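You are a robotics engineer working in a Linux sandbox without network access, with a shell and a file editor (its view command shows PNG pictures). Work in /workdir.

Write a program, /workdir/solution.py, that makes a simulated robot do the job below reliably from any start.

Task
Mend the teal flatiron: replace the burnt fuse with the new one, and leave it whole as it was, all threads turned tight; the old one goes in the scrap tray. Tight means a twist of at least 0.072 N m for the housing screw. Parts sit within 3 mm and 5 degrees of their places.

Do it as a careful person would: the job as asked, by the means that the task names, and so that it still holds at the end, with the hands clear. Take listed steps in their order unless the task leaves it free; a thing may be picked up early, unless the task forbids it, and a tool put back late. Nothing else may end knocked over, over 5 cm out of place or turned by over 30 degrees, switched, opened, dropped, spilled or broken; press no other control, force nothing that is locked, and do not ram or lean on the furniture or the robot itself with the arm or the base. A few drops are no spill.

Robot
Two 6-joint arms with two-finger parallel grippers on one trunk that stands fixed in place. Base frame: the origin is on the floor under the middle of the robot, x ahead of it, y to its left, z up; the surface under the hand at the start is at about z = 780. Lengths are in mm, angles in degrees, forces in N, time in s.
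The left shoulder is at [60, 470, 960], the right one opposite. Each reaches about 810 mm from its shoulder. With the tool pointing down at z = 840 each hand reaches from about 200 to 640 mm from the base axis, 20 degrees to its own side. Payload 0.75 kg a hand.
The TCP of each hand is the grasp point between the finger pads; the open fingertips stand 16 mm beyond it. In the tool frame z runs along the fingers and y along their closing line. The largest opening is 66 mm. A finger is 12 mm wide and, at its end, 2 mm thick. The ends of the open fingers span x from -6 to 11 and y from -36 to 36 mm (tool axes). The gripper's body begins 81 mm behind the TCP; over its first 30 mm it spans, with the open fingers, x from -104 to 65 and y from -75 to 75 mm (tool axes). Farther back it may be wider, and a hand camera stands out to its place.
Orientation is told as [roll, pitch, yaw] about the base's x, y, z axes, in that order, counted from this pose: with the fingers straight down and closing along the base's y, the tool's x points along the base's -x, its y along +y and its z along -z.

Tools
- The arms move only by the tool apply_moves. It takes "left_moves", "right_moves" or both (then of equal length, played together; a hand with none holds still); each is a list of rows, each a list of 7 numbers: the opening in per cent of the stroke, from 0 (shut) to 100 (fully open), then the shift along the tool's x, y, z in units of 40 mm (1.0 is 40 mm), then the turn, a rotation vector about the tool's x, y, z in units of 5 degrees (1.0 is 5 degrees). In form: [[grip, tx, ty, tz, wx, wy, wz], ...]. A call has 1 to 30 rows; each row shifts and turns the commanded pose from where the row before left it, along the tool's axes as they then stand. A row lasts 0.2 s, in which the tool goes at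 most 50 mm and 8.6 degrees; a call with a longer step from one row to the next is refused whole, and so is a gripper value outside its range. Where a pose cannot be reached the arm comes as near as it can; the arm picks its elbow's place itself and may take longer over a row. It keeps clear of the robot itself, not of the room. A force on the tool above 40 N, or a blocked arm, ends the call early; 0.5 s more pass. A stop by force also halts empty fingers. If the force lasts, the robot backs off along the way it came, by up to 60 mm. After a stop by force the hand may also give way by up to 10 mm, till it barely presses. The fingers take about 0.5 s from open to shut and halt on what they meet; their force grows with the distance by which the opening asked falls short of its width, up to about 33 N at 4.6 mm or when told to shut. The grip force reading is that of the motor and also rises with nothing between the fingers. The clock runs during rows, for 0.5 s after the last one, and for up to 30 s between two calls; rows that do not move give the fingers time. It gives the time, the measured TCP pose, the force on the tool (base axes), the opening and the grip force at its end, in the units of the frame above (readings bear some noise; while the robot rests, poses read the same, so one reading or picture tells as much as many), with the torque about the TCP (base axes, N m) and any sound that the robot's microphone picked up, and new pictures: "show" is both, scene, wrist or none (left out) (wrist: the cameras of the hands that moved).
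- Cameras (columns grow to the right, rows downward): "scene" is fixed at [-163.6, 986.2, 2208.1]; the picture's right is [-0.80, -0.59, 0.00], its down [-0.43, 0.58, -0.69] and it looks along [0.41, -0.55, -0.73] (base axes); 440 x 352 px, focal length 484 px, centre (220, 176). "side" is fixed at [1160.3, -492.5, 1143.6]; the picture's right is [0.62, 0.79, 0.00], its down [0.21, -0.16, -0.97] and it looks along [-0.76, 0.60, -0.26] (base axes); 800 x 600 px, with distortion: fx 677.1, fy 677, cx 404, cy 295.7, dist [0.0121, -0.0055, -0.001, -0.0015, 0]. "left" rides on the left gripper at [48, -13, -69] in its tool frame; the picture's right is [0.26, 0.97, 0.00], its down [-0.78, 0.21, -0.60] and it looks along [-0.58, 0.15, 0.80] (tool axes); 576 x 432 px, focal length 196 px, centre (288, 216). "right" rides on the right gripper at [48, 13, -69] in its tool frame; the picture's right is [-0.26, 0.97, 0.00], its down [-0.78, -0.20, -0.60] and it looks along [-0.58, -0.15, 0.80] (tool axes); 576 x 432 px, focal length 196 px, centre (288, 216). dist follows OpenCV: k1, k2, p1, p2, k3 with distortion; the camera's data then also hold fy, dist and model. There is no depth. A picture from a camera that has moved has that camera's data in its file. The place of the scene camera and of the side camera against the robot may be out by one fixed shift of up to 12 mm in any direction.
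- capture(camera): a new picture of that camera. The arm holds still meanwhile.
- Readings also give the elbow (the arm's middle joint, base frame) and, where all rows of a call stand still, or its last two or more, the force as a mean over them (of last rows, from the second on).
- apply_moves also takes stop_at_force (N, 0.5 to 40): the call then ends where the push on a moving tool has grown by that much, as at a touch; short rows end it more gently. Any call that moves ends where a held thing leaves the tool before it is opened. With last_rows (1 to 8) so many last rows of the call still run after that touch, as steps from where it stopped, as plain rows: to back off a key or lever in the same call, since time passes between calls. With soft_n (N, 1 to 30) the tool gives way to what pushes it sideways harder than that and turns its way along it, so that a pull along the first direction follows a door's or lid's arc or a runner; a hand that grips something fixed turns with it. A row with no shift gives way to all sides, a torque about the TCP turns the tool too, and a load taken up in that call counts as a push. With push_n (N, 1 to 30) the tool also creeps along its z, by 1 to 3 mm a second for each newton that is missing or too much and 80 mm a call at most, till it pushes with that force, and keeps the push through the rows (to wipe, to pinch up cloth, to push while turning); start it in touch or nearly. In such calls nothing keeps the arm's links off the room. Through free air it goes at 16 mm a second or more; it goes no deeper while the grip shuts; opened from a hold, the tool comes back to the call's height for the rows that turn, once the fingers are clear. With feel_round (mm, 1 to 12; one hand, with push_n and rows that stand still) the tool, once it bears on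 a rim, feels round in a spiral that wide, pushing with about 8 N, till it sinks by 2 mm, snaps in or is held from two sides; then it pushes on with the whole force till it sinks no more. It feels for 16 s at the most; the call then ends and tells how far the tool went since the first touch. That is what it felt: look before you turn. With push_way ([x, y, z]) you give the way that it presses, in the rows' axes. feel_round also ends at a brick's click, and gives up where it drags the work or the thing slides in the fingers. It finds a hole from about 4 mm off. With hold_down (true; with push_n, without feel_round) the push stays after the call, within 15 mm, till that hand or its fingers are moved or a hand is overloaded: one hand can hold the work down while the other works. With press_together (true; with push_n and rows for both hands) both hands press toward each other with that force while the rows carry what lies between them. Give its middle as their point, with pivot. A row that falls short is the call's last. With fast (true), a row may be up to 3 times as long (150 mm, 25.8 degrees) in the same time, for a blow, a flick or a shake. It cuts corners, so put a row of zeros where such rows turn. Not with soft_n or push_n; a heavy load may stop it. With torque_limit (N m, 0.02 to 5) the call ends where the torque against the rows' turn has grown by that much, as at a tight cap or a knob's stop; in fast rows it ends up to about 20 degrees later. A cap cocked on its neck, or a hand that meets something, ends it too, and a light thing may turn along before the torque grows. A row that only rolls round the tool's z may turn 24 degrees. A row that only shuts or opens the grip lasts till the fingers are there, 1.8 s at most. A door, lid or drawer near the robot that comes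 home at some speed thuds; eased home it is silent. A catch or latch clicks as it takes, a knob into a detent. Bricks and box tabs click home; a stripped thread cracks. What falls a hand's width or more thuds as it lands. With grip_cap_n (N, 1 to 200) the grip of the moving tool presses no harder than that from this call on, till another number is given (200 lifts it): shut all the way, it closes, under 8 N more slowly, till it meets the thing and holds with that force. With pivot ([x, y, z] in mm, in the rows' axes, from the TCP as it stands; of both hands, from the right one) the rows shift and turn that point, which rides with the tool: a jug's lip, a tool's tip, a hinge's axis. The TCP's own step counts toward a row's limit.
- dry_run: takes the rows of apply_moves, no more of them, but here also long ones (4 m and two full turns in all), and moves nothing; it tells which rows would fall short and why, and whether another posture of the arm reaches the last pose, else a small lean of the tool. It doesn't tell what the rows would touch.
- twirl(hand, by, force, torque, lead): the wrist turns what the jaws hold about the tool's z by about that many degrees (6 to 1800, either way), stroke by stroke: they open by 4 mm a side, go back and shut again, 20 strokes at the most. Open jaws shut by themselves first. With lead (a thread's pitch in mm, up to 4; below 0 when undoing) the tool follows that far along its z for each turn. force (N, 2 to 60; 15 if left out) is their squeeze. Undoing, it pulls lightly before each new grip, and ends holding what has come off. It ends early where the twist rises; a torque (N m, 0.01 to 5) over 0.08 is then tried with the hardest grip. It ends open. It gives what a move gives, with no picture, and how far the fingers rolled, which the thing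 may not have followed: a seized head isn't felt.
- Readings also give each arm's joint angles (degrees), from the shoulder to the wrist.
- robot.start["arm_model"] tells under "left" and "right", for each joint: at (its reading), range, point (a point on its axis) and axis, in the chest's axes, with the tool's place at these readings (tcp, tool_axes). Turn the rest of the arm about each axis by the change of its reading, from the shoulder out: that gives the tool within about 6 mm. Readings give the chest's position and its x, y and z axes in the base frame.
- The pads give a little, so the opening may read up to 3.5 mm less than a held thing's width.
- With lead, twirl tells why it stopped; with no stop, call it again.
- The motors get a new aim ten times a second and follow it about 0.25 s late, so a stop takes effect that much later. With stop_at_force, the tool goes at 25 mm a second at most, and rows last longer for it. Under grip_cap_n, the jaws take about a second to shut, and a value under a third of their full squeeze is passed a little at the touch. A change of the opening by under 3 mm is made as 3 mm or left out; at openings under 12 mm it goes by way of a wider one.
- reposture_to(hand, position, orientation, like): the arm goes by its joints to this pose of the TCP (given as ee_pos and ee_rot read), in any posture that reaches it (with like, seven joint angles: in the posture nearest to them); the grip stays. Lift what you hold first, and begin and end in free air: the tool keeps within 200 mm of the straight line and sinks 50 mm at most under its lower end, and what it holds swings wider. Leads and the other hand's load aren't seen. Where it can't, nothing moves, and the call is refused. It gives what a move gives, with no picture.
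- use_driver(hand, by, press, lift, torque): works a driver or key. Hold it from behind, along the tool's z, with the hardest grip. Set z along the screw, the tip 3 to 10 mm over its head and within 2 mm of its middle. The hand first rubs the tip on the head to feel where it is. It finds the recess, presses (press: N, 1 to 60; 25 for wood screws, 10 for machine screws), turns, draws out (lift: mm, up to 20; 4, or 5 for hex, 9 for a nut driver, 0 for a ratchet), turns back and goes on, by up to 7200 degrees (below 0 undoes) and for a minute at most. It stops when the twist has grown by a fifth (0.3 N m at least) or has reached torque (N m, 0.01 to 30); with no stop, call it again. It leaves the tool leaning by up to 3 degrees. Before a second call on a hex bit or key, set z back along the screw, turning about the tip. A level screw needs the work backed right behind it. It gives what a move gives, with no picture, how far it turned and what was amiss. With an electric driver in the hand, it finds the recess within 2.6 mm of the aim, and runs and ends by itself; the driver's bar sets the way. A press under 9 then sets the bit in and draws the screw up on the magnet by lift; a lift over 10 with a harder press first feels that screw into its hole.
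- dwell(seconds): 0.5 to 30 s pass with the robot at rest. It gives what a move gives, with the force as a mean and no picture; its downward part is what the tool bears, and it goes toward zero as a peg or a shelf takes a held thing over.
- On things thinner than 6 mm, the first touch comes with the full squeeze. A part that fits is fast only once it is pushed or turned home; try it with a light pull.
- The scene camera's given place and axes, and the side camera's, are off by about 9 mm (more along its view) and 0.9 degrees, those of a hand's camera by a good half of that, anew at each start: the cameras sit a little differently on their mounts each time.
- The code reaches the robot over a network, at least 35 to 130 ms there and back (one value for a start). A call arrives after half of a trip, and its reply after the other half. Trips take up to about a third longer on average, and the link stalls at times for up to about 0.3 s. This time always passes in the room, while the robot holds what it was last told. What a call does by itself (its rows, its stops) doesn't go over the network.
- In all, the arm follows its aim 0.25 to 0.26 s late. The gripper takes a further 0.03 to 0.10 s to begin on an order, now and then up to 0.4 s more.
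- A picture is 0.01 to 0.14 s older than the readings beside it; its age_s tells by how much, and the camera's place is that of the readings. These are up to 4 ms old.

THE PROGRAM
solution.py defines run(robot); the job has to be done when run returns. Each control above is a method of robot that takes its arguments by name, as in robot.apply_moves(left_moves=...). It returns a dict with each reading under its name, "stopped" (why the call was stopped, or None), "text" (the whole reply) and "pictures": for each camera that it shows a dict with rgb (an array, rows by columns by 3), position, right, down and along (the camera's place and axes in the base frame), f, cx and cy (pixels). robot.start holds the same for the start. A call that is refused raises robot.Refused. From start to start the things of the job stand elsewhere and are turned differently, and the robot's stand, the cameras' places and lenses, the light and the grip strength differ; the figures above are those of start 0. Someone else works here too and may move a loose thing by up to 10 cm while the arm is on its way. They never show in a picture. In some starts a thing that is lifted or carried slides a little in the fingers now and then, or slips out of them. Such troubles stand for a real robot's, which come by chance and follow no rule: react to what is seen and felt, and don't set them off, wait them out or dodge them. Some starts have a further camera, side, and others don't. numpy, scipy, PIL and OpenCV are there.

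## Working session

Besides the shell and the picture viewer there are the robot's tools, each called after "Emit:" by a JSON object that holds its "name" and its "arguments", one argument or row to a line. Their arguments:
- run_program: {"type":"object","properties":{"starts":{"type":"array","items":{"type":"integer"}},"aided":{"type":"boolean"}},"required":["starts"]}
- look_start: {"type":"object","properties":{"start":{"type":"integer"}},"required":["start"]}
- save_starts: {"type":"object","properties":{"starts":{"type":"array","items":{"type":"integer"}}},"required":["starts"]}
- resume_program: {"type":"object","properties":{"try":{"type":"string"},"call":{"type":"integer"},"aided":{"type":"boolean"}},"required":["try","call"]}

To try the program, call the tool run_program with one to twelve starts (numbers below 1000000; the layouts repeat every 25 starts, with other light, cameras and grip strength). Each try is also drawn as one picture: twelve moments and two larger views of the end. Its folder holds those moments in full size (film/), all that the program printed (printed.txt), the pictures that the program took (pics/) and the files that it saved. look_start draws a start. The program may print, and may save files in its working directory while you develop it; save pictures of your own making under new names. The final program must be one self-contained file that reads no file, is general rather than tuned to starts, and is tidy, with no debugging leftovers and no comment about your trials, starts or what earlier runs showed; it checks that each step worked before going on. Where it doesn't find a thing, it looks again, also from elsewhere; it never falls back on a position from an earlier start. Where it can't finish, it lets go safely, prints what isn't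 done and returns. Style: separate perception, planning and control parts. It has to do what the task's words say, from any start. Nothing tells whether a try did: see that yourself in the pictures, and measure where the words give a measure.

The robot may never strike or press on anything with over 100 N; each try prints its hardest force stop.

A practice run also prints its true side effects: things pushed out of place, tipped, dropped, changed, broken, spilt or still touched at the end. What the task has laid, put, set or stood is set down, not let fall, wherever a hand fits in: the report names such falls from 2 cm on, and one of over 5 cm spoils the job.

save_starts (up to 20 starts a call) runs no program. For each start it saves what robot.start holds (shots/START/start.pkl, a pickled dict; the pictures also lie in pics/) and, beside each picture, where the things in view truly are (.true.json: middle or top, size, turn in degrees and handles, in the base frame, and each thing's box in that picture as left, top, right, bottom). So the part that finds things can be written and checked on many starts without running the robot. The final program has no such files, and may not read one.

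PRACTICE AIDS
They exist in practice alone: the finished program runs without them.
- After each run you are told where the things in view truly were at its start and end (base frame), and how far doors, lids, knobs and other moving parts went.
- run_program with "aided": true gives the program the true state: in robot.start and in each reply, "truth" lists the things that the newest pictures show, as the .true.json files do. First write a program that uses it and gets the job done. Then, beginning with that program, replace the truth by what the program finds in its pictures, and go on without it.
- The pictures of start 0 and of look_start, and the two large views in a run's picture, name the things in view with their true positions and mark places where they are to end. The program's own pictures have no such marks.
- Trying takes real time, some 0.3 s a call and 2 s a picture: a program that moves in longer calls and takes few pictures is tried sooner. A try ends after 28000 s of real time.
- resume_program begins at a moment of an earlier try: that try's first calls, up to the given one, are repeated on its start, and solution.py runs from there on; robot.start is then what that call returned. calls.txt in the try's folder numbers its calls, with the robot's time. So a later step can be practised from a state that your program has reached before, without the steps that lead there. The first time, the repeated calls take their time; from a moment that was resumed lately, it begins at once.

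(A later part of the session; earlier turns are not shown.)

```bash
cd /workdir; ls; ls src dev; wc -l src/*.py
```

```text
__pycache__
data
dev
pics
runs
shots
solution.py
src
start0
v
dev:
an2.py
an3.py
an4.py
an5.py
an6.py
an7.py
an8.py
cal5.py
e1.py
e10.py
e11.py
e12.py
e13.py
e14.py
e15.py
e16.py
e17.py
e18.py
e19.py
e2.py
e20.py
e21.py
e22.py
e23.py
e24.py
e25.py
e26.py
e27.py
e28.py
e29.py
e3.py
e30.py
e31.py
e32.py
e33.py
e34.py
e35.py
e36.py
e37.py
e38.py
e39.py
e4.py
e40.py
e41.py
e42.py
e5.py
e6.py
e7.py
e8.py
e9.py
fitcal.py
fitdims.py
fitted.py
kin.py
last.sh
lg.sh
lib.py
mk.sh
mont.py
old_control.py
rect.py
sfm.py
t1.py
t2.py
t3.py
t4.py
tmp.py
vis.py
vt.py
x2.py
xlib.py

src:
a_geometry.py
b_calib.py
c_shapes.py
c_vision.py
d_plan.py
e_arm.py
f_job.py
  126 src/a_geometry.py
   43 src/b_calib.py
  183 src/c_shapes.py
  388 src/c_vision.py
  326 src/d_plan.py
  181 src/e_arm.py
  515 src/f_job.py
 1762 total
```

```bash
cd /workdir; cat src/a_geometry.py src/b_calib.py src/c_shapes.py
```

```text
import itertools
from collections import namedtuple

import cv2
import numpy as np
from scipy import ndimage
from scipy.interpolate import CubicSpline
from scipy.spatial import ConvexHull
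from scipy.spatial.transform import Rotation

UP = np.array([0.0, 0.0, 1.0])
TOOL_DOWN = np.diag([-1.0, 1.0, -1.0])


def unit(v):
    return v / (np.linalg.norm(v, axis=-1, keepdims=True) + 1e-12)


def turn(vector):
    """Rotation matrix of a rotation vector given in degrees."""
    return cv2.Rodrigues(np.radians(np.asarray(vector, float)))[0]


def turn_of(matrix):
    """Rotation vector, in degrees, of a rotation matrix."""
    return Rotation.from_matrix(matrix[:3, :3]).as_rotvec(degrees=True)


def frame(position=(0, 0, 0), rotation=None):
    pose = np.eye(4)
    pose[:3, 3] = position
    if rotation is not None:
        pose[:3, :3] = rotation
    return pose


def inverse(pose):
    return frame(-pose[:3, :3].T @ pose[:3, 3], pose[:3, :3].T)


def apply(pose, points):
    return np.asarray(points, float) @ pose[:3, :3].T + pose[:3, 3]


def shifted(pose, shift):
    return frame(shift) @ pose


def raised(pose, height):
    return shifted(pose, (0, 0, height))


def blend(a, b, share):
    """The pose that lies the given share of the way from a to b."""
    return frame(a[:3, 3] + share * (b[:3, 3] - a[:3, 3]),
                 a[:3, :3] @ turn(share * turn_of(a[:3, :3].T @ b[:3, :3])))


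def offset(a, b):
    """Shift (mm) and turn (degrees) that lead from pose a to pose b, in base axes."""
    return np.r_[b[:3, 3] - a[:3, 3], turn_of(b[:3, :3] @ a[:3, :3].T)]


def heading(pose):
    return float(np.degrees(np.arctan2(pose[1, 0], pose[0, 0])))


def wrap(angle, period=360.0):
    return (angle + period / 2) % period - period / 2


def pose_of_reading(position, roll_pitch_yaw):
    return frame(position, Rotation.from_euler("xyz", roll_pitch_yaw, degrees=True).as_matrix() @ TOOL_DOWN)


class Chain:
    """Kinematics of one arm. Joints in degrees: swing, shoulder, elbow, twist, wrist, roll."""

    USED = [0, 1, 3, 4, 5, 6]
    FLANGE = np.array([[0.0, 0.0, 1.0], [0.0, 1.0, 0.0], [-1.0, 0.0, 0.0]])

    def __init__(self, model, chest):
        points = np.array(model["point"]) + chest
        mirror = np.sign(model["axis"][0][2])
        self.signs = np.array([mirror, 1, 1, mirror, 1, mirror])
        self.shoulder = points[1]
        self.upper = np.linalg.norm(points[3] - points[1])
        self.fore = np.linalg.norm(points[5] - points[3])
        self.hand = np.linalg.norm(np.array(model["tcp"]) + chest - points[5])
        self.crank = 90 - model["at"][1] - np.degrees(np.arcsin((points[3] - points[1])[2] / self.upper))
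        limits = np.sort(np.array(model["range"])[self.USED] * self.signs[:, None], axis=1)
        self.low, self.high = limits[:, 0], limits[:, 1]

    def joints_of(self, angles):
        return np.array(angles)[self.USED] * self.signs

    def forward(self, q, jacobian=False):
        """Tool pose, and if wanted its motion (mm, degrees) for one degree of each joint."""
        swing = turn([0, 0, q[0]])
        elbow = self.shoulder + swing @ turn([0, q[1] + self.crank, 0])[:, 2] * self.upper
        fore = swing @ turn([0, q[1] + q[2] - 90, 0])
        wrist = elbow + fore[:, 0] * self.fore
        hand = fore @ turn([q[3], 0, 0]) @ turn([0, q[4], 0])
        pose = frame(wrist + hand[:, 0] * self.hand, hand @ turn([q[5], 0, 0]) @ self.FLANGE)
        if not jacobian:
            return pose
        axes = np.array([UP, swing[:, 1], swing[:, 1], fore[:, 0], hand[:, 1], hand[:, 0]])
        arms = pose[:3, 3] - np.array([self.shoulder, self.shoulder, elbow, wrist, wrist, wrist])
        return pose, np.vstack([np.radians(np.cross(axes, arms)).T, axes.T])

    def stretch(self, pose):
        """Distance of the wrist from the shoulder when the tool has this pose."""
        return np.linalg.norm(pose[:3, 3] - pose[:3, 2] * self.hand - self.shoulder)

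    def solve(self, pose):
        """Elbow-up joints for a pose; the arm is fully stretched if the pose is too far."""
        wrist = pose[:3, 3] - pose[:3, 2] * self.hand - self.shoulder
        span = np.linalg.norm(wrist)
        bend = np.arccos(np.clip((span ** 2 - self.upper ** 2 - self.fore ** 2) / (2 * self.upper * self.fore), -1, 1))
        rise = np.arcsin(wrist[2] / span) + np.arctan2(self.fore * np.sin(bend), self.upper + self.fore * np.cos(bend))
        q = np.array([np.degrees(np.arctan2(wrist[1], wrist[0])), 90 - np.degrees(rise) - self.crank,
                      np.degrees(bend) + self.crank, 0, 0, 0])
        rest = (turn([0, 0, q[0]]) @ turn([0, q[1] + q[2] - 90, 0])).T @ pose[:3, :3] @ self.FLANGE.T
        q[3:] = np.degrees([np.arctan2(rest[1, 0], -rest[2, 0]), np.arccos(np.clip(rest[0, 0], -1, 1)),
                            np.arctan2(rest[0, 1], rest[0, 2])])
        return q


class Calibration:
    """Maps an arm's joint readings to the true poses of its tool and camera.

    Values: joint offsets (6), sag of four joints under gravity (4), shift (3) and tilt (2) of the
    arm's foot, shift (3) and turn (3) of the camera on its mount.
    """

    SPREAD = np.array([2.0] * 3 + [2.5] * 3 + [0.4] * 4 + [6.0] * 3 + [0.7] * 2 + [3.0] * 3 + [0.4] * 3)

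    def __init__(self, chain, mount):
        self.chain = chain
        self.mount = mount
        self.values = np.zeros(len(self.SPREAD))

    def _errors(self, q, values):
        errors = values[:6].copy()
        errors[1:5] += values[6:10] * self.chain.forward(q, True)[1][2, 1:5] / np.radians(500.0)
        return errors

    def _foot(self, values):
        pivot = self.chain.shoulder
        return frame(pivot + values[10:13], turn([values[13], values[14], 0])) @ frame(-pivot)

    def camera_in_tool(self, values=None):
        values = self.values if values is None else values
        return frame(values[15:18], turn(values[18:21])) @ self.mount

    def tool(self, q, values=None):
        values = self.values if values is None else values
        return self._foot(values) @ self.chain.forward(q + self._errors(q, values))

    def camera(self, q, values=None):
        return self.tool(q, values) @ self.camera_in_tool(values)

    def stretch(self, pose):
        return self.chain.stretch(inverse(self._foot(self.values)) @ pose)

    def joints(self, pose):
        """The joint readings at which the tool truly has this pose."""
        true = self.chain.solve(inverse(self._foot(self.values)) @ pose)
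        return true - self._errors(true - self.values[:6], self.values)


class Solid:
    """A convex piece of a thing. A crisp one is measured by its outline, and by its creases if they show."""

    def __init__(self, colour, *corners, crisp=True, creases=True):
        self.colour, self.crisp, self.creases = colour, crisp, creases
        self.corners = np.vstack(corners)
        self.middle = (self.corners.min(0) + self.corners.max(0)) / 2
        self.radius = np.linalg.norm(self.corners - self.middle, axis=1).max()
        self.hull = ConvexHull(self.corners)
        self.planes = np.unique(self.hull.equations.round(5), axis=0)

    def edges(self, spacing):
        """Points along the edges, the edges' directions there and the planes of the two faces that meet."""
        hull = self.hull
        face, slot = np.nonzero(hull.neighbors > np.arange(len(hull.neighbors))[:, None])
        sides = hull.equations[np.c_[face, hull.neighbors[face, slot]]]
        first, second = (self.corners[hull.simplices[face, (slot + k) % 3]] for k in (1, 2))
        lengths = np.linalg.norm(second - first, axis=1)
        bent = np.sum(sides[:, 0, :3] * sides[:, 1, :3], axis=1) < 0.99999
        counts = np.maximum(lengths / spacing, 1).astype(int) * (bent & (lengths > 0.6))
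        edge = np.repeat(np.arange(len(face)), counts)
        share = (np.arange(len(edge)) - (np.cumsum(counts) - counts)[edge] + 0.5) / counts[edge]
        return first[edge] + (second - first)[edge] * share[:, None], unit(second - first)[edge], sides[edge]


class Shape:
    """A rigid part made of solids, with points along its edges to measure it by and to keep clear of."""

    def __init__(self, *solids):
        self.solids = solids
        self.corners = np.vstack([solid.corners for solid in solids])
        edges = [solid.edges(2.5) for solid in solids]
        points, self.tangents, self.sides = (np.vstack(each) for each in zip(*edges))
        counts = [len(each[0]) for each in edges]
        self.points, self.crisp = points, np.repeat([solid.crisp for solid in solids], counts)
        self.sharp = (np.repeat([solid.creases for solid in solids], counts)
                      & (np.sum(self.sides[:, 0, :3] * self.sides[:, 1, :3], axis=1) < 0.45))
        self.low, self.high = self.corners.min(0), self.corners.max(0)
        self.skin = points[np.unique(points // 6, axis=0, return_index=True)[1]]


PAINT = 0.1


def box(xs, ys, zs):
    ys = ys if np.ndim(ys) else (-ys, ys)
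    return np.array(list(itertools.product(xs, ys, zs)), float)


def rod(x, y, radius, zs):
    angles = np.linspace(0, 2 * np.pi, 16, endpoint=False)
    return np.vstack([np.c_[x + radius * np.cos(angles), y + radius * np.sin(angles), np.full(16, z)] for z in zs])


def mark(x, y, radius, z):
    return rod(x, y, radius, (z, z + PAINT))


def layer(xs, widths, zs, between=(0, 1), inner=None):
    """Corners of a boat-shaped layer, from its half widths at even steps along x."""
    shares = np.linspace(*between, 15 if between == (0, 1) else 6)
    x = xs[0] + shares * (xs[1] - xs[0])
    y = CubicSpline(np.linspace(0, 1, len(widths)), widths)(shares)
    other = -y if inner is None else np.full(len(y), inner)
    return np.vstack([np.c_[x, side, np.full(len(x), z)] for z in zs for side in (y, other)])


def rounded(xs, half_width, radius, zs):
    return np.vstack([rod(x, y, radius, zs) for x in (xs[0] + radius, xs[1] - radius)
                      for y in (radius - half_width, half_width - radius)])


def mirrored(corners):
    return corners * (1, -1, 1)


WOOD, TEAL, WHITE, RED = (165, 153, 125), (50, 135, 135), (215, 208, 198), (185, 65, 62)
BLACK, BLUE, STEEL, BRASS = (60, 62, 72), (165, 190, 195), (150, 148, 143), (150, 120, 45)
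DARK, SOOT, PINK, BROWN = (36, 36, 36), (55, 45, 38), (185, 105, 90), (150, 115, 80)

# All parts of the iron are given where they sit in it: x toward its nose, z up from the job board.
SCREWS = {"rear": -107.9, "nose": 81}
NEEDLE_X, FUSE_X = 54.1, -70.8
FLOOR, POST_TOP, SKIRT_TOP, BOX_TOP, TANK_TOP, DECK = 12.9, 58.2, 29.8, 43.9, 55.0, 62.0

BOARD = Shape(Solid(WOOD, box((-403.1, 377.2), (-219.9, 100.0), (-11.4, 0))))


def holder_walls(inner=(6.3, 18.3), outer=(8.5, 20.3), top=15.0):
    for side in (1, -1):
        yield box((FUSE_X + side * inner[0], FUSE_X + side * outer[0]), outer[1], (FLOOR, top))
        yield box((FUSE_X - outer[0], FUSE_X + outer[0]), (side * inner[1], side * outer[1]), (FLOOR, top))


def fuse_piece(ys):
    half = 6.2
    return box((FUSE_X - half, FUSE_X + half), ys, (FLOOR, 23.9))


SOLEPLATE = Shape(
    Solid(STEEL, layer((-113.3, 111.5), (47.4, 51.7, 51.1, 44.3, 28.4, 3.5), (0, 6.8)), creases=False),
    Solid(STEEL, layer((-108.0, 98.0), (40.0, 45.0, 44.5, 39.0, 25.0, 2.0), (0, FLOOR)), crisp=False),
    Solid(PINK, box((6.9,), 35.6, (FLOOR, FLOOR + PAINT)), box((69.9,), 13.9, (FLOOR, FLOOR + PAINT))),
    Solid(BRASS, rod(NEEDLE_X, 0, 7.1, (FLOOR, 18.5))),
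    *(Solid(BRASS, rod(-95.9, side * 28.5, 4.9, (15, 18.1))) for side in (1, -1)),
    *(Solid(BRASS, wall, creases=False) for wall in holder_walls()),
    *(Solid(STEEL, rod(x, 0, 4.9, (FLOOR, POST_TOP)), creases=False) for x in SCREWS.values()),
    *(Solid(DARK, mark(x, 0, 2.8, POST_TOP)) for x in SCREWS.values()),
    Solid(DARK, box((-140.7, -123.6), 29.8, (7.0, 19.7)), creases=False),
    Solid(STEEL, box((-134.0, -131.9), 12.0, (19, 38.0))))

FUSE_END, FUSE_CAP = 18.1, 12.5
BURNT_FUSE = Shape(Solid(SOOT, fuse_piece(FUSE_END), creases=False))
NEW_FUSE = Shape(
    Solid(WHITE, fuse_piece(FUSE_CAP)),
    *(Solid(BRASS, fuse_piece((side * FUSE_CAP, side * FUSE_END)), creases=False) for side in (1, -1)))

SKIRT = Shape(
    Solid(BLACK, layer((-123.6, 124.9), (54.9, 60.2, 60.0, 51.9, 33.4, 3.6), (SKIRT_TOP,)),
          layer((-123.4, 125.2), (55.0, 59.8, 59.9, 51.5, 32.5, 3.3), (6.2,))),
    Solid(BLACK, box((-42.8, 7.2), 14.0, (SKIRT_TOP,)), box((-43.5, 5.2), 12.1, (BOX_TOP,))),
    Solid(DARK, mark(-8.0, 0, 7.0, BOX_TOP)),
    Solid(DARK, box((-34.0, -26.0), 7.0, (BOX_TOP, BOX_TOP + PAINT))),
    Solid(DARK, mark(NEEDLE_X, 0, 4.4, SKIRT_TOP)))


def tank_layer(between, inner=None):
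    return layer((-95.6, 68.8), (47.2, 49.4, 49.1, 45.5, 37.3, 24.3), (SKIRT_TOP, TANK_TOP), between, inner)


TANK_OPENING, TANK_SLOT = (31.4 / 100, 62.9 / 100), 15.0
TANK = Shape(
    Solid(BLUE, tank_layer((0, TANK_OPENING[0]))),
    Solid(BLUE, tank_layer((TANK_OPENING[1], 1))),
    Solid(BLUE, tank_layer(TANK_OPENING, TANK_SLOT)),
    Solid(BLUE, mirrored(tank_layer(TANK_OPENING, TANK_SLOT))),
    Solid(RED, rod(NEEDLE_X, 0, 7.9, (TANK_TOP, TANK_TOP + 1))),
    Solid(BLACK, mark(NEEDLE_X, 0, 4, TANK_TOP + 1), crisp=False))

HOUSING = Shape(
    Solid(TEAL, layer((-122.5, 122.4), (53.2, 58.6, 58.4, 50.6, 32.7, 3.8), (29.5,)),
          layer((-119.5, 118.5), (49.8, 55.0, 54.6, 46.9, 29.3, 2.1), (59.3,)),
          layer((-115.4, 111.0), (44.3, 49.6, 51.7, 43.8, 24.9, 0.1), (DECK,))),
    Solid(TEAL, rounded((-91, 38), 42, 16, (61,)), rounded((-90, 36), 37, 18, (75,)), crisp=False),
    Solid(WHITE, rounded((-89, 34), 34, 20, (76,)), rounded((-87, 24), 13, 10, (121,)), crisp=False),
    Solid(TEAL, rounded((-88.1, -40), 14.1, 6.8, (122.7,)), rod(10.2, 0, 14.4, (122.8,)),
          rounded((-87.7, -40), 14.6, 9.4, (125.9,)), rod(6.2, 0, 14.8, (126.0,)),
          rounded((-85.7, -40), 13.8, 10.7, (130.0,)), rod(1.7, 0, 13.9, (130.6,)),
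          rounded((-76.3, -40), 10.0, 7.4, (133.4,)), rod(0.1, 0, 9.9, (133.2,)), creases=False))

HANDLE = Shape(*HOUSING.solids[1:])

NEEDLE = Shape(Solid(RED, rod(NEEDLE_X, 0, 10.9, (61.4, 80.8)), rod(NEEDLE_X, 0, 9.1, (81.7,))))

LOOSE_NEEDLE = Shape(Solid(RED, rod(NEEDLE_X, 0, 3, (16, DECK)), crisp=False),
                     Solid(RED, rod(NEEDLE_X, 0, 12, (DECK, 88)), crisp=False))

HEEL_FACES = -140.4, -126.4
HEEL = Shape(
    Solid(WHITE, box(HEEL_FACES, 42.6, (18.8,)), box(HEEL_FACES, 44.8, (26.4,)), box(HEEL_FACES, 44.5, (42.9,)),
          box(HEEL_FACES, 35.4, (95.8,)), box(HEEL_FACES, 30.1, (102.3,)), box(HEEL_FACES, 22.9, (104.3,))),
    Solid(WHITE, box((-130, -93.3), 29.9, (62.4, 70.9))),
    Solid(DARK, mark(85.0, 0, 8.0, HEEL_FACES[0] - PAINT)[:, ::-1]))

HEADS = {end: Shape(Solid(STEEL, rod(x, 0, 3.9, (DECK, 65.2)), creases=False))
         for end, x in SCREWS.items()}

TRAY = Shape(Solid(RED, rounded((-48.8, 48.8), 38.6, 6.1, (0, 20.6)), creases=False))
TRAY_FLOOR = 4.0

# The finger on the tool's +y side when the hand is shut.
FINGER_WAIST = box((-14.3, 15.9), (3.6, 17.7), (-20,))
FINGER = Shape(
    Solid(DARK, box((-1.5, 8.4), (0.2, 1.9), (16.7,)), FINGER_WAIST, creases=False),
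    Solid(DARK, FINGER_WAIST, box((-14, 22), (1, 28), (-36,)), box((-18, 27), (1, 32), (-50, -66)), crisp=False))
PALM = Shape(Solid(DARK, box((-22, 30), 75, (-60, -81))), Solid(DARK, box((-104, 65), 75, (-76, -170))),
             Solid(DARK, box((-104, -60), 25, (-65, -81))))

# Room that the hands stay out of without looking: behind the board, and while travelling close over it.
BACKDROP = Shape(Solid(DARK, box((-500, 500), (-400, -245), (-12, 260))))
ODDS_AND_ENDS = Shape(Solid(DARK, box((-500, 500), (-400, 200), (-12, 24))))
```

```bash
cd /workdir; cat src/c_vision.py
```

```text
EDGE_TRUST = 0.5


def tone(rgb):
    return np.log(np.asarray(rgb, np.float32) + 10)


def likeness(tones, wanted):
    """How well colours agree, from 0 to 1. Light and shade count less than hue."""
    gap = tones - wanted
    level = gap.mean(-1)
    allowed = 0.07 + 0.3 * np.linalg.norm(wanted - wanted.mean(-1, keepdims=True), axis=-1)
    hue = np.sum((gap - level[..., None]) ** 2, axis=-1) / allowed ** 2
    return 1 / (1 + hue + (level / 0.45) ** 2)


class Thing:
    """Shapes that move as one, and where they are."""

    def __init__(self, shapes, pose):
        self.shapes, self.pose = list(shapes), pose

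    @property
    def solids(self):
        return [solid for shape in self.shapes for solid in shape.solids]

    @property
    def corners(self):
        return np.vstack([shape.corners for shape in self.shapes])

    @property
    def middle(self):
        corners = self.corners
        return (corners.min(0) + corners.max(0)) / 2

    @property
    def foot(self):
        """The height, in its own frame, of what it stands on."""
        return self.shapes[0].corners[:, 2].min()

    @property
    def place(self):
        return apply(self.pose, self.middle)

    @property
    def size(self):
        return np.linalg.norm(np.ptp(self.corners, axis=0))

    @property
    def fewest_edges(self):
        """How many edge points have to be in view to tell it from something else."""
        return 0.4 * self.size

    def at(self, pose):
        return Thing(self.shapes, pose)


def fingers_of(tool, gap):
    return [Thing([FINGER], tool @ np.diag([1.0, side, 1.0, 1.0]) @ frame((0, gap / 2, 0))) for side in (1, -1)]


def cast(origin, rays, things):
    """Follows unit rays to what they hit first: its distance, its colour, the light on it, the thing's index."""
    count = len(rays)
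    depth, colour, light, owner = np.full(count, np.inf), np.zeros((count, 3)), np.ones(count), np.full(count, -1)
    for index, thing in enumerate(things):
        eye, ways = apply(inverse(thing.pose), origin), rays @ thing.pose[:3, :3]
        for solid in thing.solids:
            toward = solid.middle - eye
            near = np.flatnonzero(toward @ toward - (ways @ toward) ** 2 < solid.radius ** 2)
            slope = ways[near] @ solid.planes[:, :3].T
            reach = -(solid.planes[:, :3] @ eye + solid.planes[:, 3]) / np.where(slope == 0, 1e-12, slope)
            entries = np.where(slope < 0, reach, -np.inf)
            entry = entries.max(1)
            hit = (entry > 0) & (entry < np.where(slope >= 0, reach, np.inf).min(1)) & (entry < depth[near])
            near = near[hit]
            depth[near], colour[near], owner[near] = entry[hit], solid.colour, index
            light[near] = 0.7 + 0.3 * solid.planes[entries[hit].argmax(1), :3] @ thing.pose[2, :3]
    return depth, colour, light, owner


class View:
    """What a hand's camera sees at given joint readings and opening."""

    def __init__(self, picture, calibration, q, gap):
        self.rgb = picture["rgb"]
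        self.f, self.centre = picture["f"], np.array([picture["cx"], picture["cy"]])
        self.size = np.array(self.rgb.shape[1::-1])
        self.calibration, self.q, self.gap = calibration, q, gap
        self.refresh()

    def refresh(self):
        self.camera, self.tool = self.calibration.camera(self.q), self.calibration.tool(self.q)
        self.eye = self.camera[:3, 3]
        self.fingers = fingers_of(self.tool, self.gap)

    def project(self, points, camera=None):
        camera = self.camera if camera is None else camera
        local = (points - camera[:3, 3]) @ camera[:3, :3]
        return local[..., :2] / np.maximum(local[..., 2:], 1e-3) * self.f + self.centre

    def rays(self, pixels):
        return unit(np.c_[(pixels - self.centre) / self.f, np.ones(len(pixels))]) @ self.camera[:3, :3].T

    def inside(self, pixels, margin=4):
        return ((pixels > margin) & (pixels < self.size - margin)).all(-1)

    def colours(self, pixels):
        grid = (pixels - 0.5).astype(np.float32).reshape(len(pixels), -1, 2)
        found = cv2.remap(self.rgb, grid, None, cv2.INTER_LINEAR, borderMode=cv2.BORDER_REPLICATE)
        return found.reshape(*pixels.shape[:-1], 3)

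    def pixel_grid(self, step):
        return np.mgrid[step / 2:self.size[0]:step, step / 2:self.size[1]:step].reshape(2, -1).T

    def develop(self, gains):
        """Smooths the grain and applies colour gains."""
        self.rgb = cv2.GaussianBlur(self.rgb.astype(np.float32), (0, 0), 0.6) * np.float32(gains)

    def balance(self, board, others):
        """Takes the camera's colour cast and exposure out, going by the bare board. Returns the gains."""
        pixels = self.pixel_grid(10)
        bare = cast(self.eye, self.rays(pixels), [board] + others + self.fingers)[3] == 0
        if bare.sum() >= 25:
            gains = np.array(WOOD) / np.maximum(np.median(self.colours(pixels[bare]), axis=0), 1)
            if np.ptp(np.log(gains)) < 0.45 and abs(np.log(gains.mean())) < 0.8:
                self.rgb = self.rgb * np.float32(gains)
                return gains
        return np.ones(3)


class Outline:
    """The edge points of a thing that a view should show, and where it does show them."""

    def __init__(self, view, thing, others):
        self.view = view
        eye = np.r_[apply(inverse(thing.pose), view.eye), 1]
        facing = np.vstack([shape.sides @ eye for shape in thing.shapes]) > 0
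        sharp = np.concatenate([shape.sharp for shape in thing.shapes])
        crisp = np.concatenate([shape.crisp for shape in thing.shapes])
        index = np.flatnonzero(crisp & ((facing[:, 0] != facing[:, 1]) | (facing.all(1) & sharp)))
        points = np.vstack([shape.points for shape in thing.shapes])[index]
        tangents = np.vstack([shape.tangents for shape in thing.shapes])[index]
        places = apply(thing.pose, points)
        pixels = view.project(places)
        along = view.project(apply(thing.pose, points + 0.1 * tangents)) - pixels
        normals = unit(along)[:, ::-1] * (1, -1)
        distance = np.linalg.norm(places - view.eye, axis=1)
        keep = np.flatnonzero(view.inside(pixels) & (np.linalg.norm(along, axis=1) * distance > 0.03 * view.f))
        scene = [thing] + others
        keep = keep[cast(view.eye, view.rays(pixels[keep]), scene)[0] > distance[keep] - 0.8]
        keep = keep[np.unique(np.c_[pixels[keep] // 3, np.abs(normals[keep, 0]) > 0.7], axis=0, return_index=True)[1]]
        probes = (pixels[keep, None] + normals[keep, None] * np.array([[-1.5], [1.5], [-4], [4]])).reshape(-1, 2)
        depth, colour, light, owner = cast(view.eye, view.rays(probes), scene)
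        hidden = ((owner > 0) & (depth < np.repeat(distance[keep], 4) - 3)).reshape(-1, 4).any(1)
        known, wanted = (owner >= 0).reshape(-1, 4)[:, :2], tone(colour * light[:, None]).reshape(-1, 4, 3)[:, :2]
        clear = ~hidden & (np.linalg.norm(wanted[:, 0] - wanted[:, 1], axis=1) > 0.15)
        keep = keep[clear]
        self.points, self.normals, self.pixels = points[keep], normals[keep], pixels[keep]
        self.known, self.wanted = known[clear], wanted[clear]
        self.weights = np.zeros(len(keep))

    def search(self, reach):
        """Looks across each edge, so many pixels either way, for a step between the colours that belong there."""
        if not len(self.points):
            return self
        steps = np.arange(-reach - 3, reach + 4)
        line = self.pixels[:, None] + self.normals[:, None] * steps[:, None]
        along = self.normals[:, None, ::-1] * (1, -1)
        profile = sum(self.view.colours(line + along * k) for k in (-1, 0, 1)) / 3
        slope = np.linalg.norm(profile[:, 2:] - profile[:, :-2], axis=2)[:, 1:-1]
        before, at, after = slope[:, :-2], slope[:, 1:-1], slope[:, 2:]
        tones = tone(profile)
        sides = tones[:, 1:-5], tones[:, 5:-1]
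        change = sides[1] - sides[0]
        strength = np.linalg.norm(change, axis=2)
        score = np.minimum(strength / 0.25, 1) * (strength > 0.06) * (at >= before) * (at > after)
        for k in (0, 1):
            fits = likeness(sides[k], self.wanted[:, None, k])
            score *= np.where(self.known[:, k, None], 0.2 + 0.8 * fits, 0.7) ** 0.7
        agreement = np.sum(unit(change) * unit(self.wanted[:, 1] - self.wanted[:, 0])[:, None], axis=2)
        score *= np.where(self.known.all(1)[:, None], np.clip(0.55 + 0.6 * agreement, 0.15, 1), 1)
        best = np.arange(len(score)), (score * np.sqrt(at) * np.exp(-(steps[3:-3] / (reach + 1)) ** 2)).argmax(1)
        fine = 0.5 * (after[best] - before[best]) / np.maximum(2 * at[best] - before[best] - after[best], 1e-3)
        self.pixels = self.pixels + self.normals * (steps[3:-3][best[1]] + np.clip(fine, -0.5, 0.5))[:, None]
        self.weights = np.minimum(score[best] / 0.35, 1)
        return self

    def misses(self, pose, camera=None):
        """Pixels by which the edges found lie off those of the thing at a pose."""
        return np.sum((self.view.project(apply(pose, self.points), camera) - self.pixels) * self.normals, axis=1)

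    def doubt(self, thing, spread):
        """How unsure the thing's pose would remain if all these edges were found."""
        covariance = robust_fit(lambda change: self.misses(moved(thing.pose, thing.middle, change)),
                                np.ones(len(self.points)), np.zeros(6), np.array(spread, float), 1, rounds=1)[1]
        return np.sqrt(np.diag(covariance))


def robust_fit(misses, weights, values, spread, scale, rounds=3):
    """Values, expected within their spread of zero, that make most of the misses small; and their covariance."""
    now = misses(values)
    jacobian = np.column_stack([(misses(values + step) - now) / 0.01 for step in np.diag(spread) * 0.01])
    for _ in range(rounds):
        trust = weights / (1 + (now / scale) ** 2) ** 2 * EDGE_TRUST
        system = jacobian.T @ (jacobian * trust[:, None]) + np.eye(len(values))
        values = values - spread * np.linalg.solve(system, jacobian.T @ (now * trust) + values / spread)
        now = misses(values)
    return values, np.linalg.inv(system) * np.outer(spread, spread)


def moved(pose, pivot, change):
    """A pose after a shift and a turn about a pivot, all in its own axes."""
    return pose @ frame(pivot + change[:3], turn(change[3:])) @ frame(-pivot)


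class Sighting:
    """A thing's pose as fitted to its edges in some views, and how well they bear it out."""

    def __init__(self, views, thing, others, spread, reaches=(8, 5, 3, 2), pivot=None):
        pivot = thing.middle if pivot is None else pivot
        change, self.pose = np.zeros(6), thing.pose
        for reach in reaches:
            self.outlines = [Outline(view, thing.at(self.pose), others + view.fingers).search(reach) for view in views]
            weights = np.concatenate([outline.weights for outline in self.outlines])
            change, covariance = robust_fit(lambda c: self.misses(moved(thing.pose, pivot, c)), weights, change,
                                            np.array(spread, float), 0.6 * reach)
            self.pose = moved(thing.pose, pivot, change)
        self.count = len(weights)
        self.quality = float(np.sum(weights * (np.abs(self.misses(self.pose)) < 1.2)) / (self.count + 5))
        self.doubt = np.sqrt(np.diag(covariance))

    def misses(self, pose):
        return np.concatenate([outline.misses(pose) for outline in self.outlines])


def patches(eye, thing, board):
    """Spots on a thing and on the board round it, as seen from a point, and their colours."""
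    middle, radius = thing.place, thing.size * 0.6
    across = np.linalg.svd((middle - eye)[None])[2][1:]
    rays = unit(middle - eye + np.mgrid[-1:1:26j, -1:1:26j].reshape(2, -1).T @ across * radius)
    depth, colour, _, owner = cast(eye, rays, [thing])
    own = owner == 0
    round_it = ndimage.binary_dilation(own.reshape(26, 26), iterations=2).ravel() & ~own & (rays[:, 2] < -0.1)
    depth[round_it], colour[round_it] = (board.pose[2, 3] - eye[2]) / rays[round_it, 2], WOOD
    used = own | round_it
    return eye + rays[used] * depth[used, None], colour[used]


def candidates(views, thing, board, screens, radius, turns, count=4):
    """The poses within a radius and a set of turns at which a thing's colours fit the views best."""
    size, middle = thing.size, thing.place
    step = np.clip(size / 20, 3, 10)
    axis = np.arange(-(radius // step), radius // step + 1) * step
    shifts = np.stack(np.meshgrid(axis, axis, [0], indexing="ij"), -1).reshape(-1, 3)
    poses = [frame(middle, turn([0, 0, angle])) @ frame(-middle) @ thing.pose for angle in turns]
    scores = np.zeros((len(poses), len(shifts)))
    for view in views:
        covered = cast(view.eye, view.rays(view.pixel_grid(4)), screens + view.fingers)[3] >= 0
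        shown = np.kron(~covered.reshape(view.size // 4).T, np.ones((4, 4), np.float32))
        tones, maps = tone(view.rgb), {}
        moves = np.float32(shifts @ view.camera[:3, :3])[:, None]
        for score, pose in zip(scores, poses):
            places, colours = patches(view.eye, thing.at(pose), board)
            kinds, kind, counts = np.unique(colours, axis=0, return_inverse=True, return_counts=True)
            for index, colour in enumerate(map(tuple, kinds)):
                if colour not in maps:
                    maps[colour] = np.float32((likeness(tones, tone(np.array(colour) * 0.9)) - 0.35) * shown)
                local = np.float32(apply(inverse(view.camera), places[kind.ravel() == index])) + moves
                pixels = local[..., :2] / np.maximum(local[..., 2:], 1) * np.float32(view.f) + np.float32(view.centre)
                found = np.concatenate([cv2.remap(maps[colour], part, None, cv2.INTER_NEAREST)
                                        for part in np.array_split(pixels, len(pixels) // 30000 + 1)])
                score += found.mean(1) * np.sqrt(counts[index]) / np.sqrt(counts).sum()
    found = []
    for _ in range(count):
        k, i = np.unravel_index(scores.argmax(), scores.shape)
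        if scores[k, i] > 0.02:
            found.append((scores[k, i], shifted(poses[k], shifts[i])))
        scores[np.ix_(np.abs(wrap(np.array(turns) - turns[k])) < 35,
                      np.linalg.norm(shifts - shifts[i], axis=1) < size / 4)] = -1
    return found


def calibrate(calibration, outlines, finger_outlines, things, spreads, scale):
    """Fits an arm's calibration, and the poses of some things, to edges found in its views.

    outlines holds one list of Outlines for each thing; finger_outlines holds (Outline, which finger).
    """
    count = len(calibration.SPREAD)
    views = {id(outline.view): outline.view for group in outlines for outline in group}

    def poses(values):
        return [moved(thing.pose, thing.middle, change) for thing, change in zip(things, values[count:].reshape(-1, 6))]

    def misses(values):
        cameras = {key: calibration.camera(view.q, values[:count]) for key, view in views.items()}
        mount = calibration.camera_in_tool(values[:count])
        return np.concatenate(
            [outline.misses(pose, cameras[id(outline.view)])
             for group, pose in zip(outlines, poses(values)) for outline in group]
            + [outline.misses(fingers_of(np.eye(4), outline.view.gap)[k].pose, mount) for outline, k in finger_outlines])

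    weights = np.concatenate([outline.weights * 0.3 for group in outlines for outline in group]
                             + [outline.weights * 0.3 for outline, _ in finger_outlines])
    values = robust_fit(misses, weights, np.r_[calibration.values, np.zeros(6 * len(things))],
                        np.r_[calibration.SPREAD, np.ravel(spreads)], scale)[0]
    calibration.values = values[:count]
    for thing, pose in zip(things, poses(values)):
        thing.pose = pose
    for view in views.values():
        view.refresh()


class BoardMap:
    """Which cells of the job board were last seen bare."""

    CELL = 5.0

    def __init__(self, board):
        self.board = board
        low, high = board.corners.min(0), board.corners.max(0)
        self.cells = np.moveaxis(np.mgrid[low[0] + 2:high[0]:self.CELL, low[1] + 2:high[1]:self.CELL, 0:1], 0, -1)[:, :, 0]
        self.bare = np.zeros(self.cells.shape[:2], bool)

    def update(self, view, things):
        places = apply(self.board.pose, self.cells.reshape(-1, 3))
        pixels, rays = view.project(places), unit(places - view.eye)
        seen = view.inside(pixels) & (rays[:, 2] < -0.4) & (np.linalg.norm(places - view.eye, axis=1) < 620)
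        seen[seen] = cast(view.eye, rays[seen], things + view.fingers)[3] < 0
        seen = ndimage.binary_erosion(seen.reshape(self.bare.shape), border_value=1)
        gap = tone(view.colours(pixels.reshape(*seen.shape, 2))) - tone(WOOD)
        level = gap.mean(-1)
        bare = (np.linalg.norm(gap - level[..., None], axis=-1) < 0.085) & (level > -0.5) & (level < 0.2)
        self.bare[seen & bare] = True
        self.bare[seen & ~bare & (rays[:, 2].reshape(seen.shape) < -0.75)] = False

    def covered(self, thing, margin):
        """The cells under a thing, and those within a margin of it."""
        corners = apply(inverse(self.board.pose) @ thing.pose, thing.corners)[:, :2]
        sides = ConvexHull(corners).equations
        return (self.cells[..., :2] @ sides[:, :2].T + sides[:, 2]).max(-1) < margin


class Bench:
    """What is known of the things at the bench, kept up to date from views."""

    LYING = (4, 4, 0.7, 0.3, 0.3, 3)
    UNSURE = (8, 8, 10, 4, 4, 6)

    def __init__(self, iron):
        self.iron = iron
        self.board = Thing([BOARD], iron.pose)
        self.map = BoardMap(self.board)
        self.loose = []

    def others(self, *left_out):
        return [thing for thing in [self.iron] + self.loose if thing not in left_out]

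    def laid(self, thing, place, yaw, on=None):
        """The pose of a thing that stands on the board, or at a height, with its middle over a place."""
        height = self.board.pose[2, 3] if on is None else on
        return frame((place[0], place[1], height), turn([0, 0, yaw])) @ frame(-np.r_[thing.middle[:2], thing.foot])

    def sighting(self, thing, views, spread, pose=None, **options):
        return Sighting(views, thing if pose is None else thing.at(pose), self.others(thing) + [self.board],
                        spread, **options)

    def confirm(self, thing, views, spread=LYING):
        """Corrects a thing's pose if the views show it about where it was."""
        seen = self.sighting(thing, views, spread)
        if seen.quality < 0.55:
            return False
        thing.pose = seen.pose
        return True

    def seek(self, thing, views, radius, turns=range(0, 360, 12), spread=LYING, screens=()):
        """Searches the views for a thing that may have been shifted and turned."""
        best, best_pose = 0, None
        for score, pose in candidates(views, thing, self.board, list(screens), radius, turns):
            pose = self.sighting(thing, views, np.multiply(spread, (2, 2, 1, 1, 1, 3)), pose).pose
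            seen = self.sighting(thing, views, spread, pose, reaches=(4, 2, 2))
            if seen.quality > 0.55 and seen.count >= thing.fewest_edges and seen.quality + score > best:
                best, best_pose = seen.quality + score, seen.pose
        if best_pose is not None:
            thing.pose = best_pose
        return best_pose is not None
```

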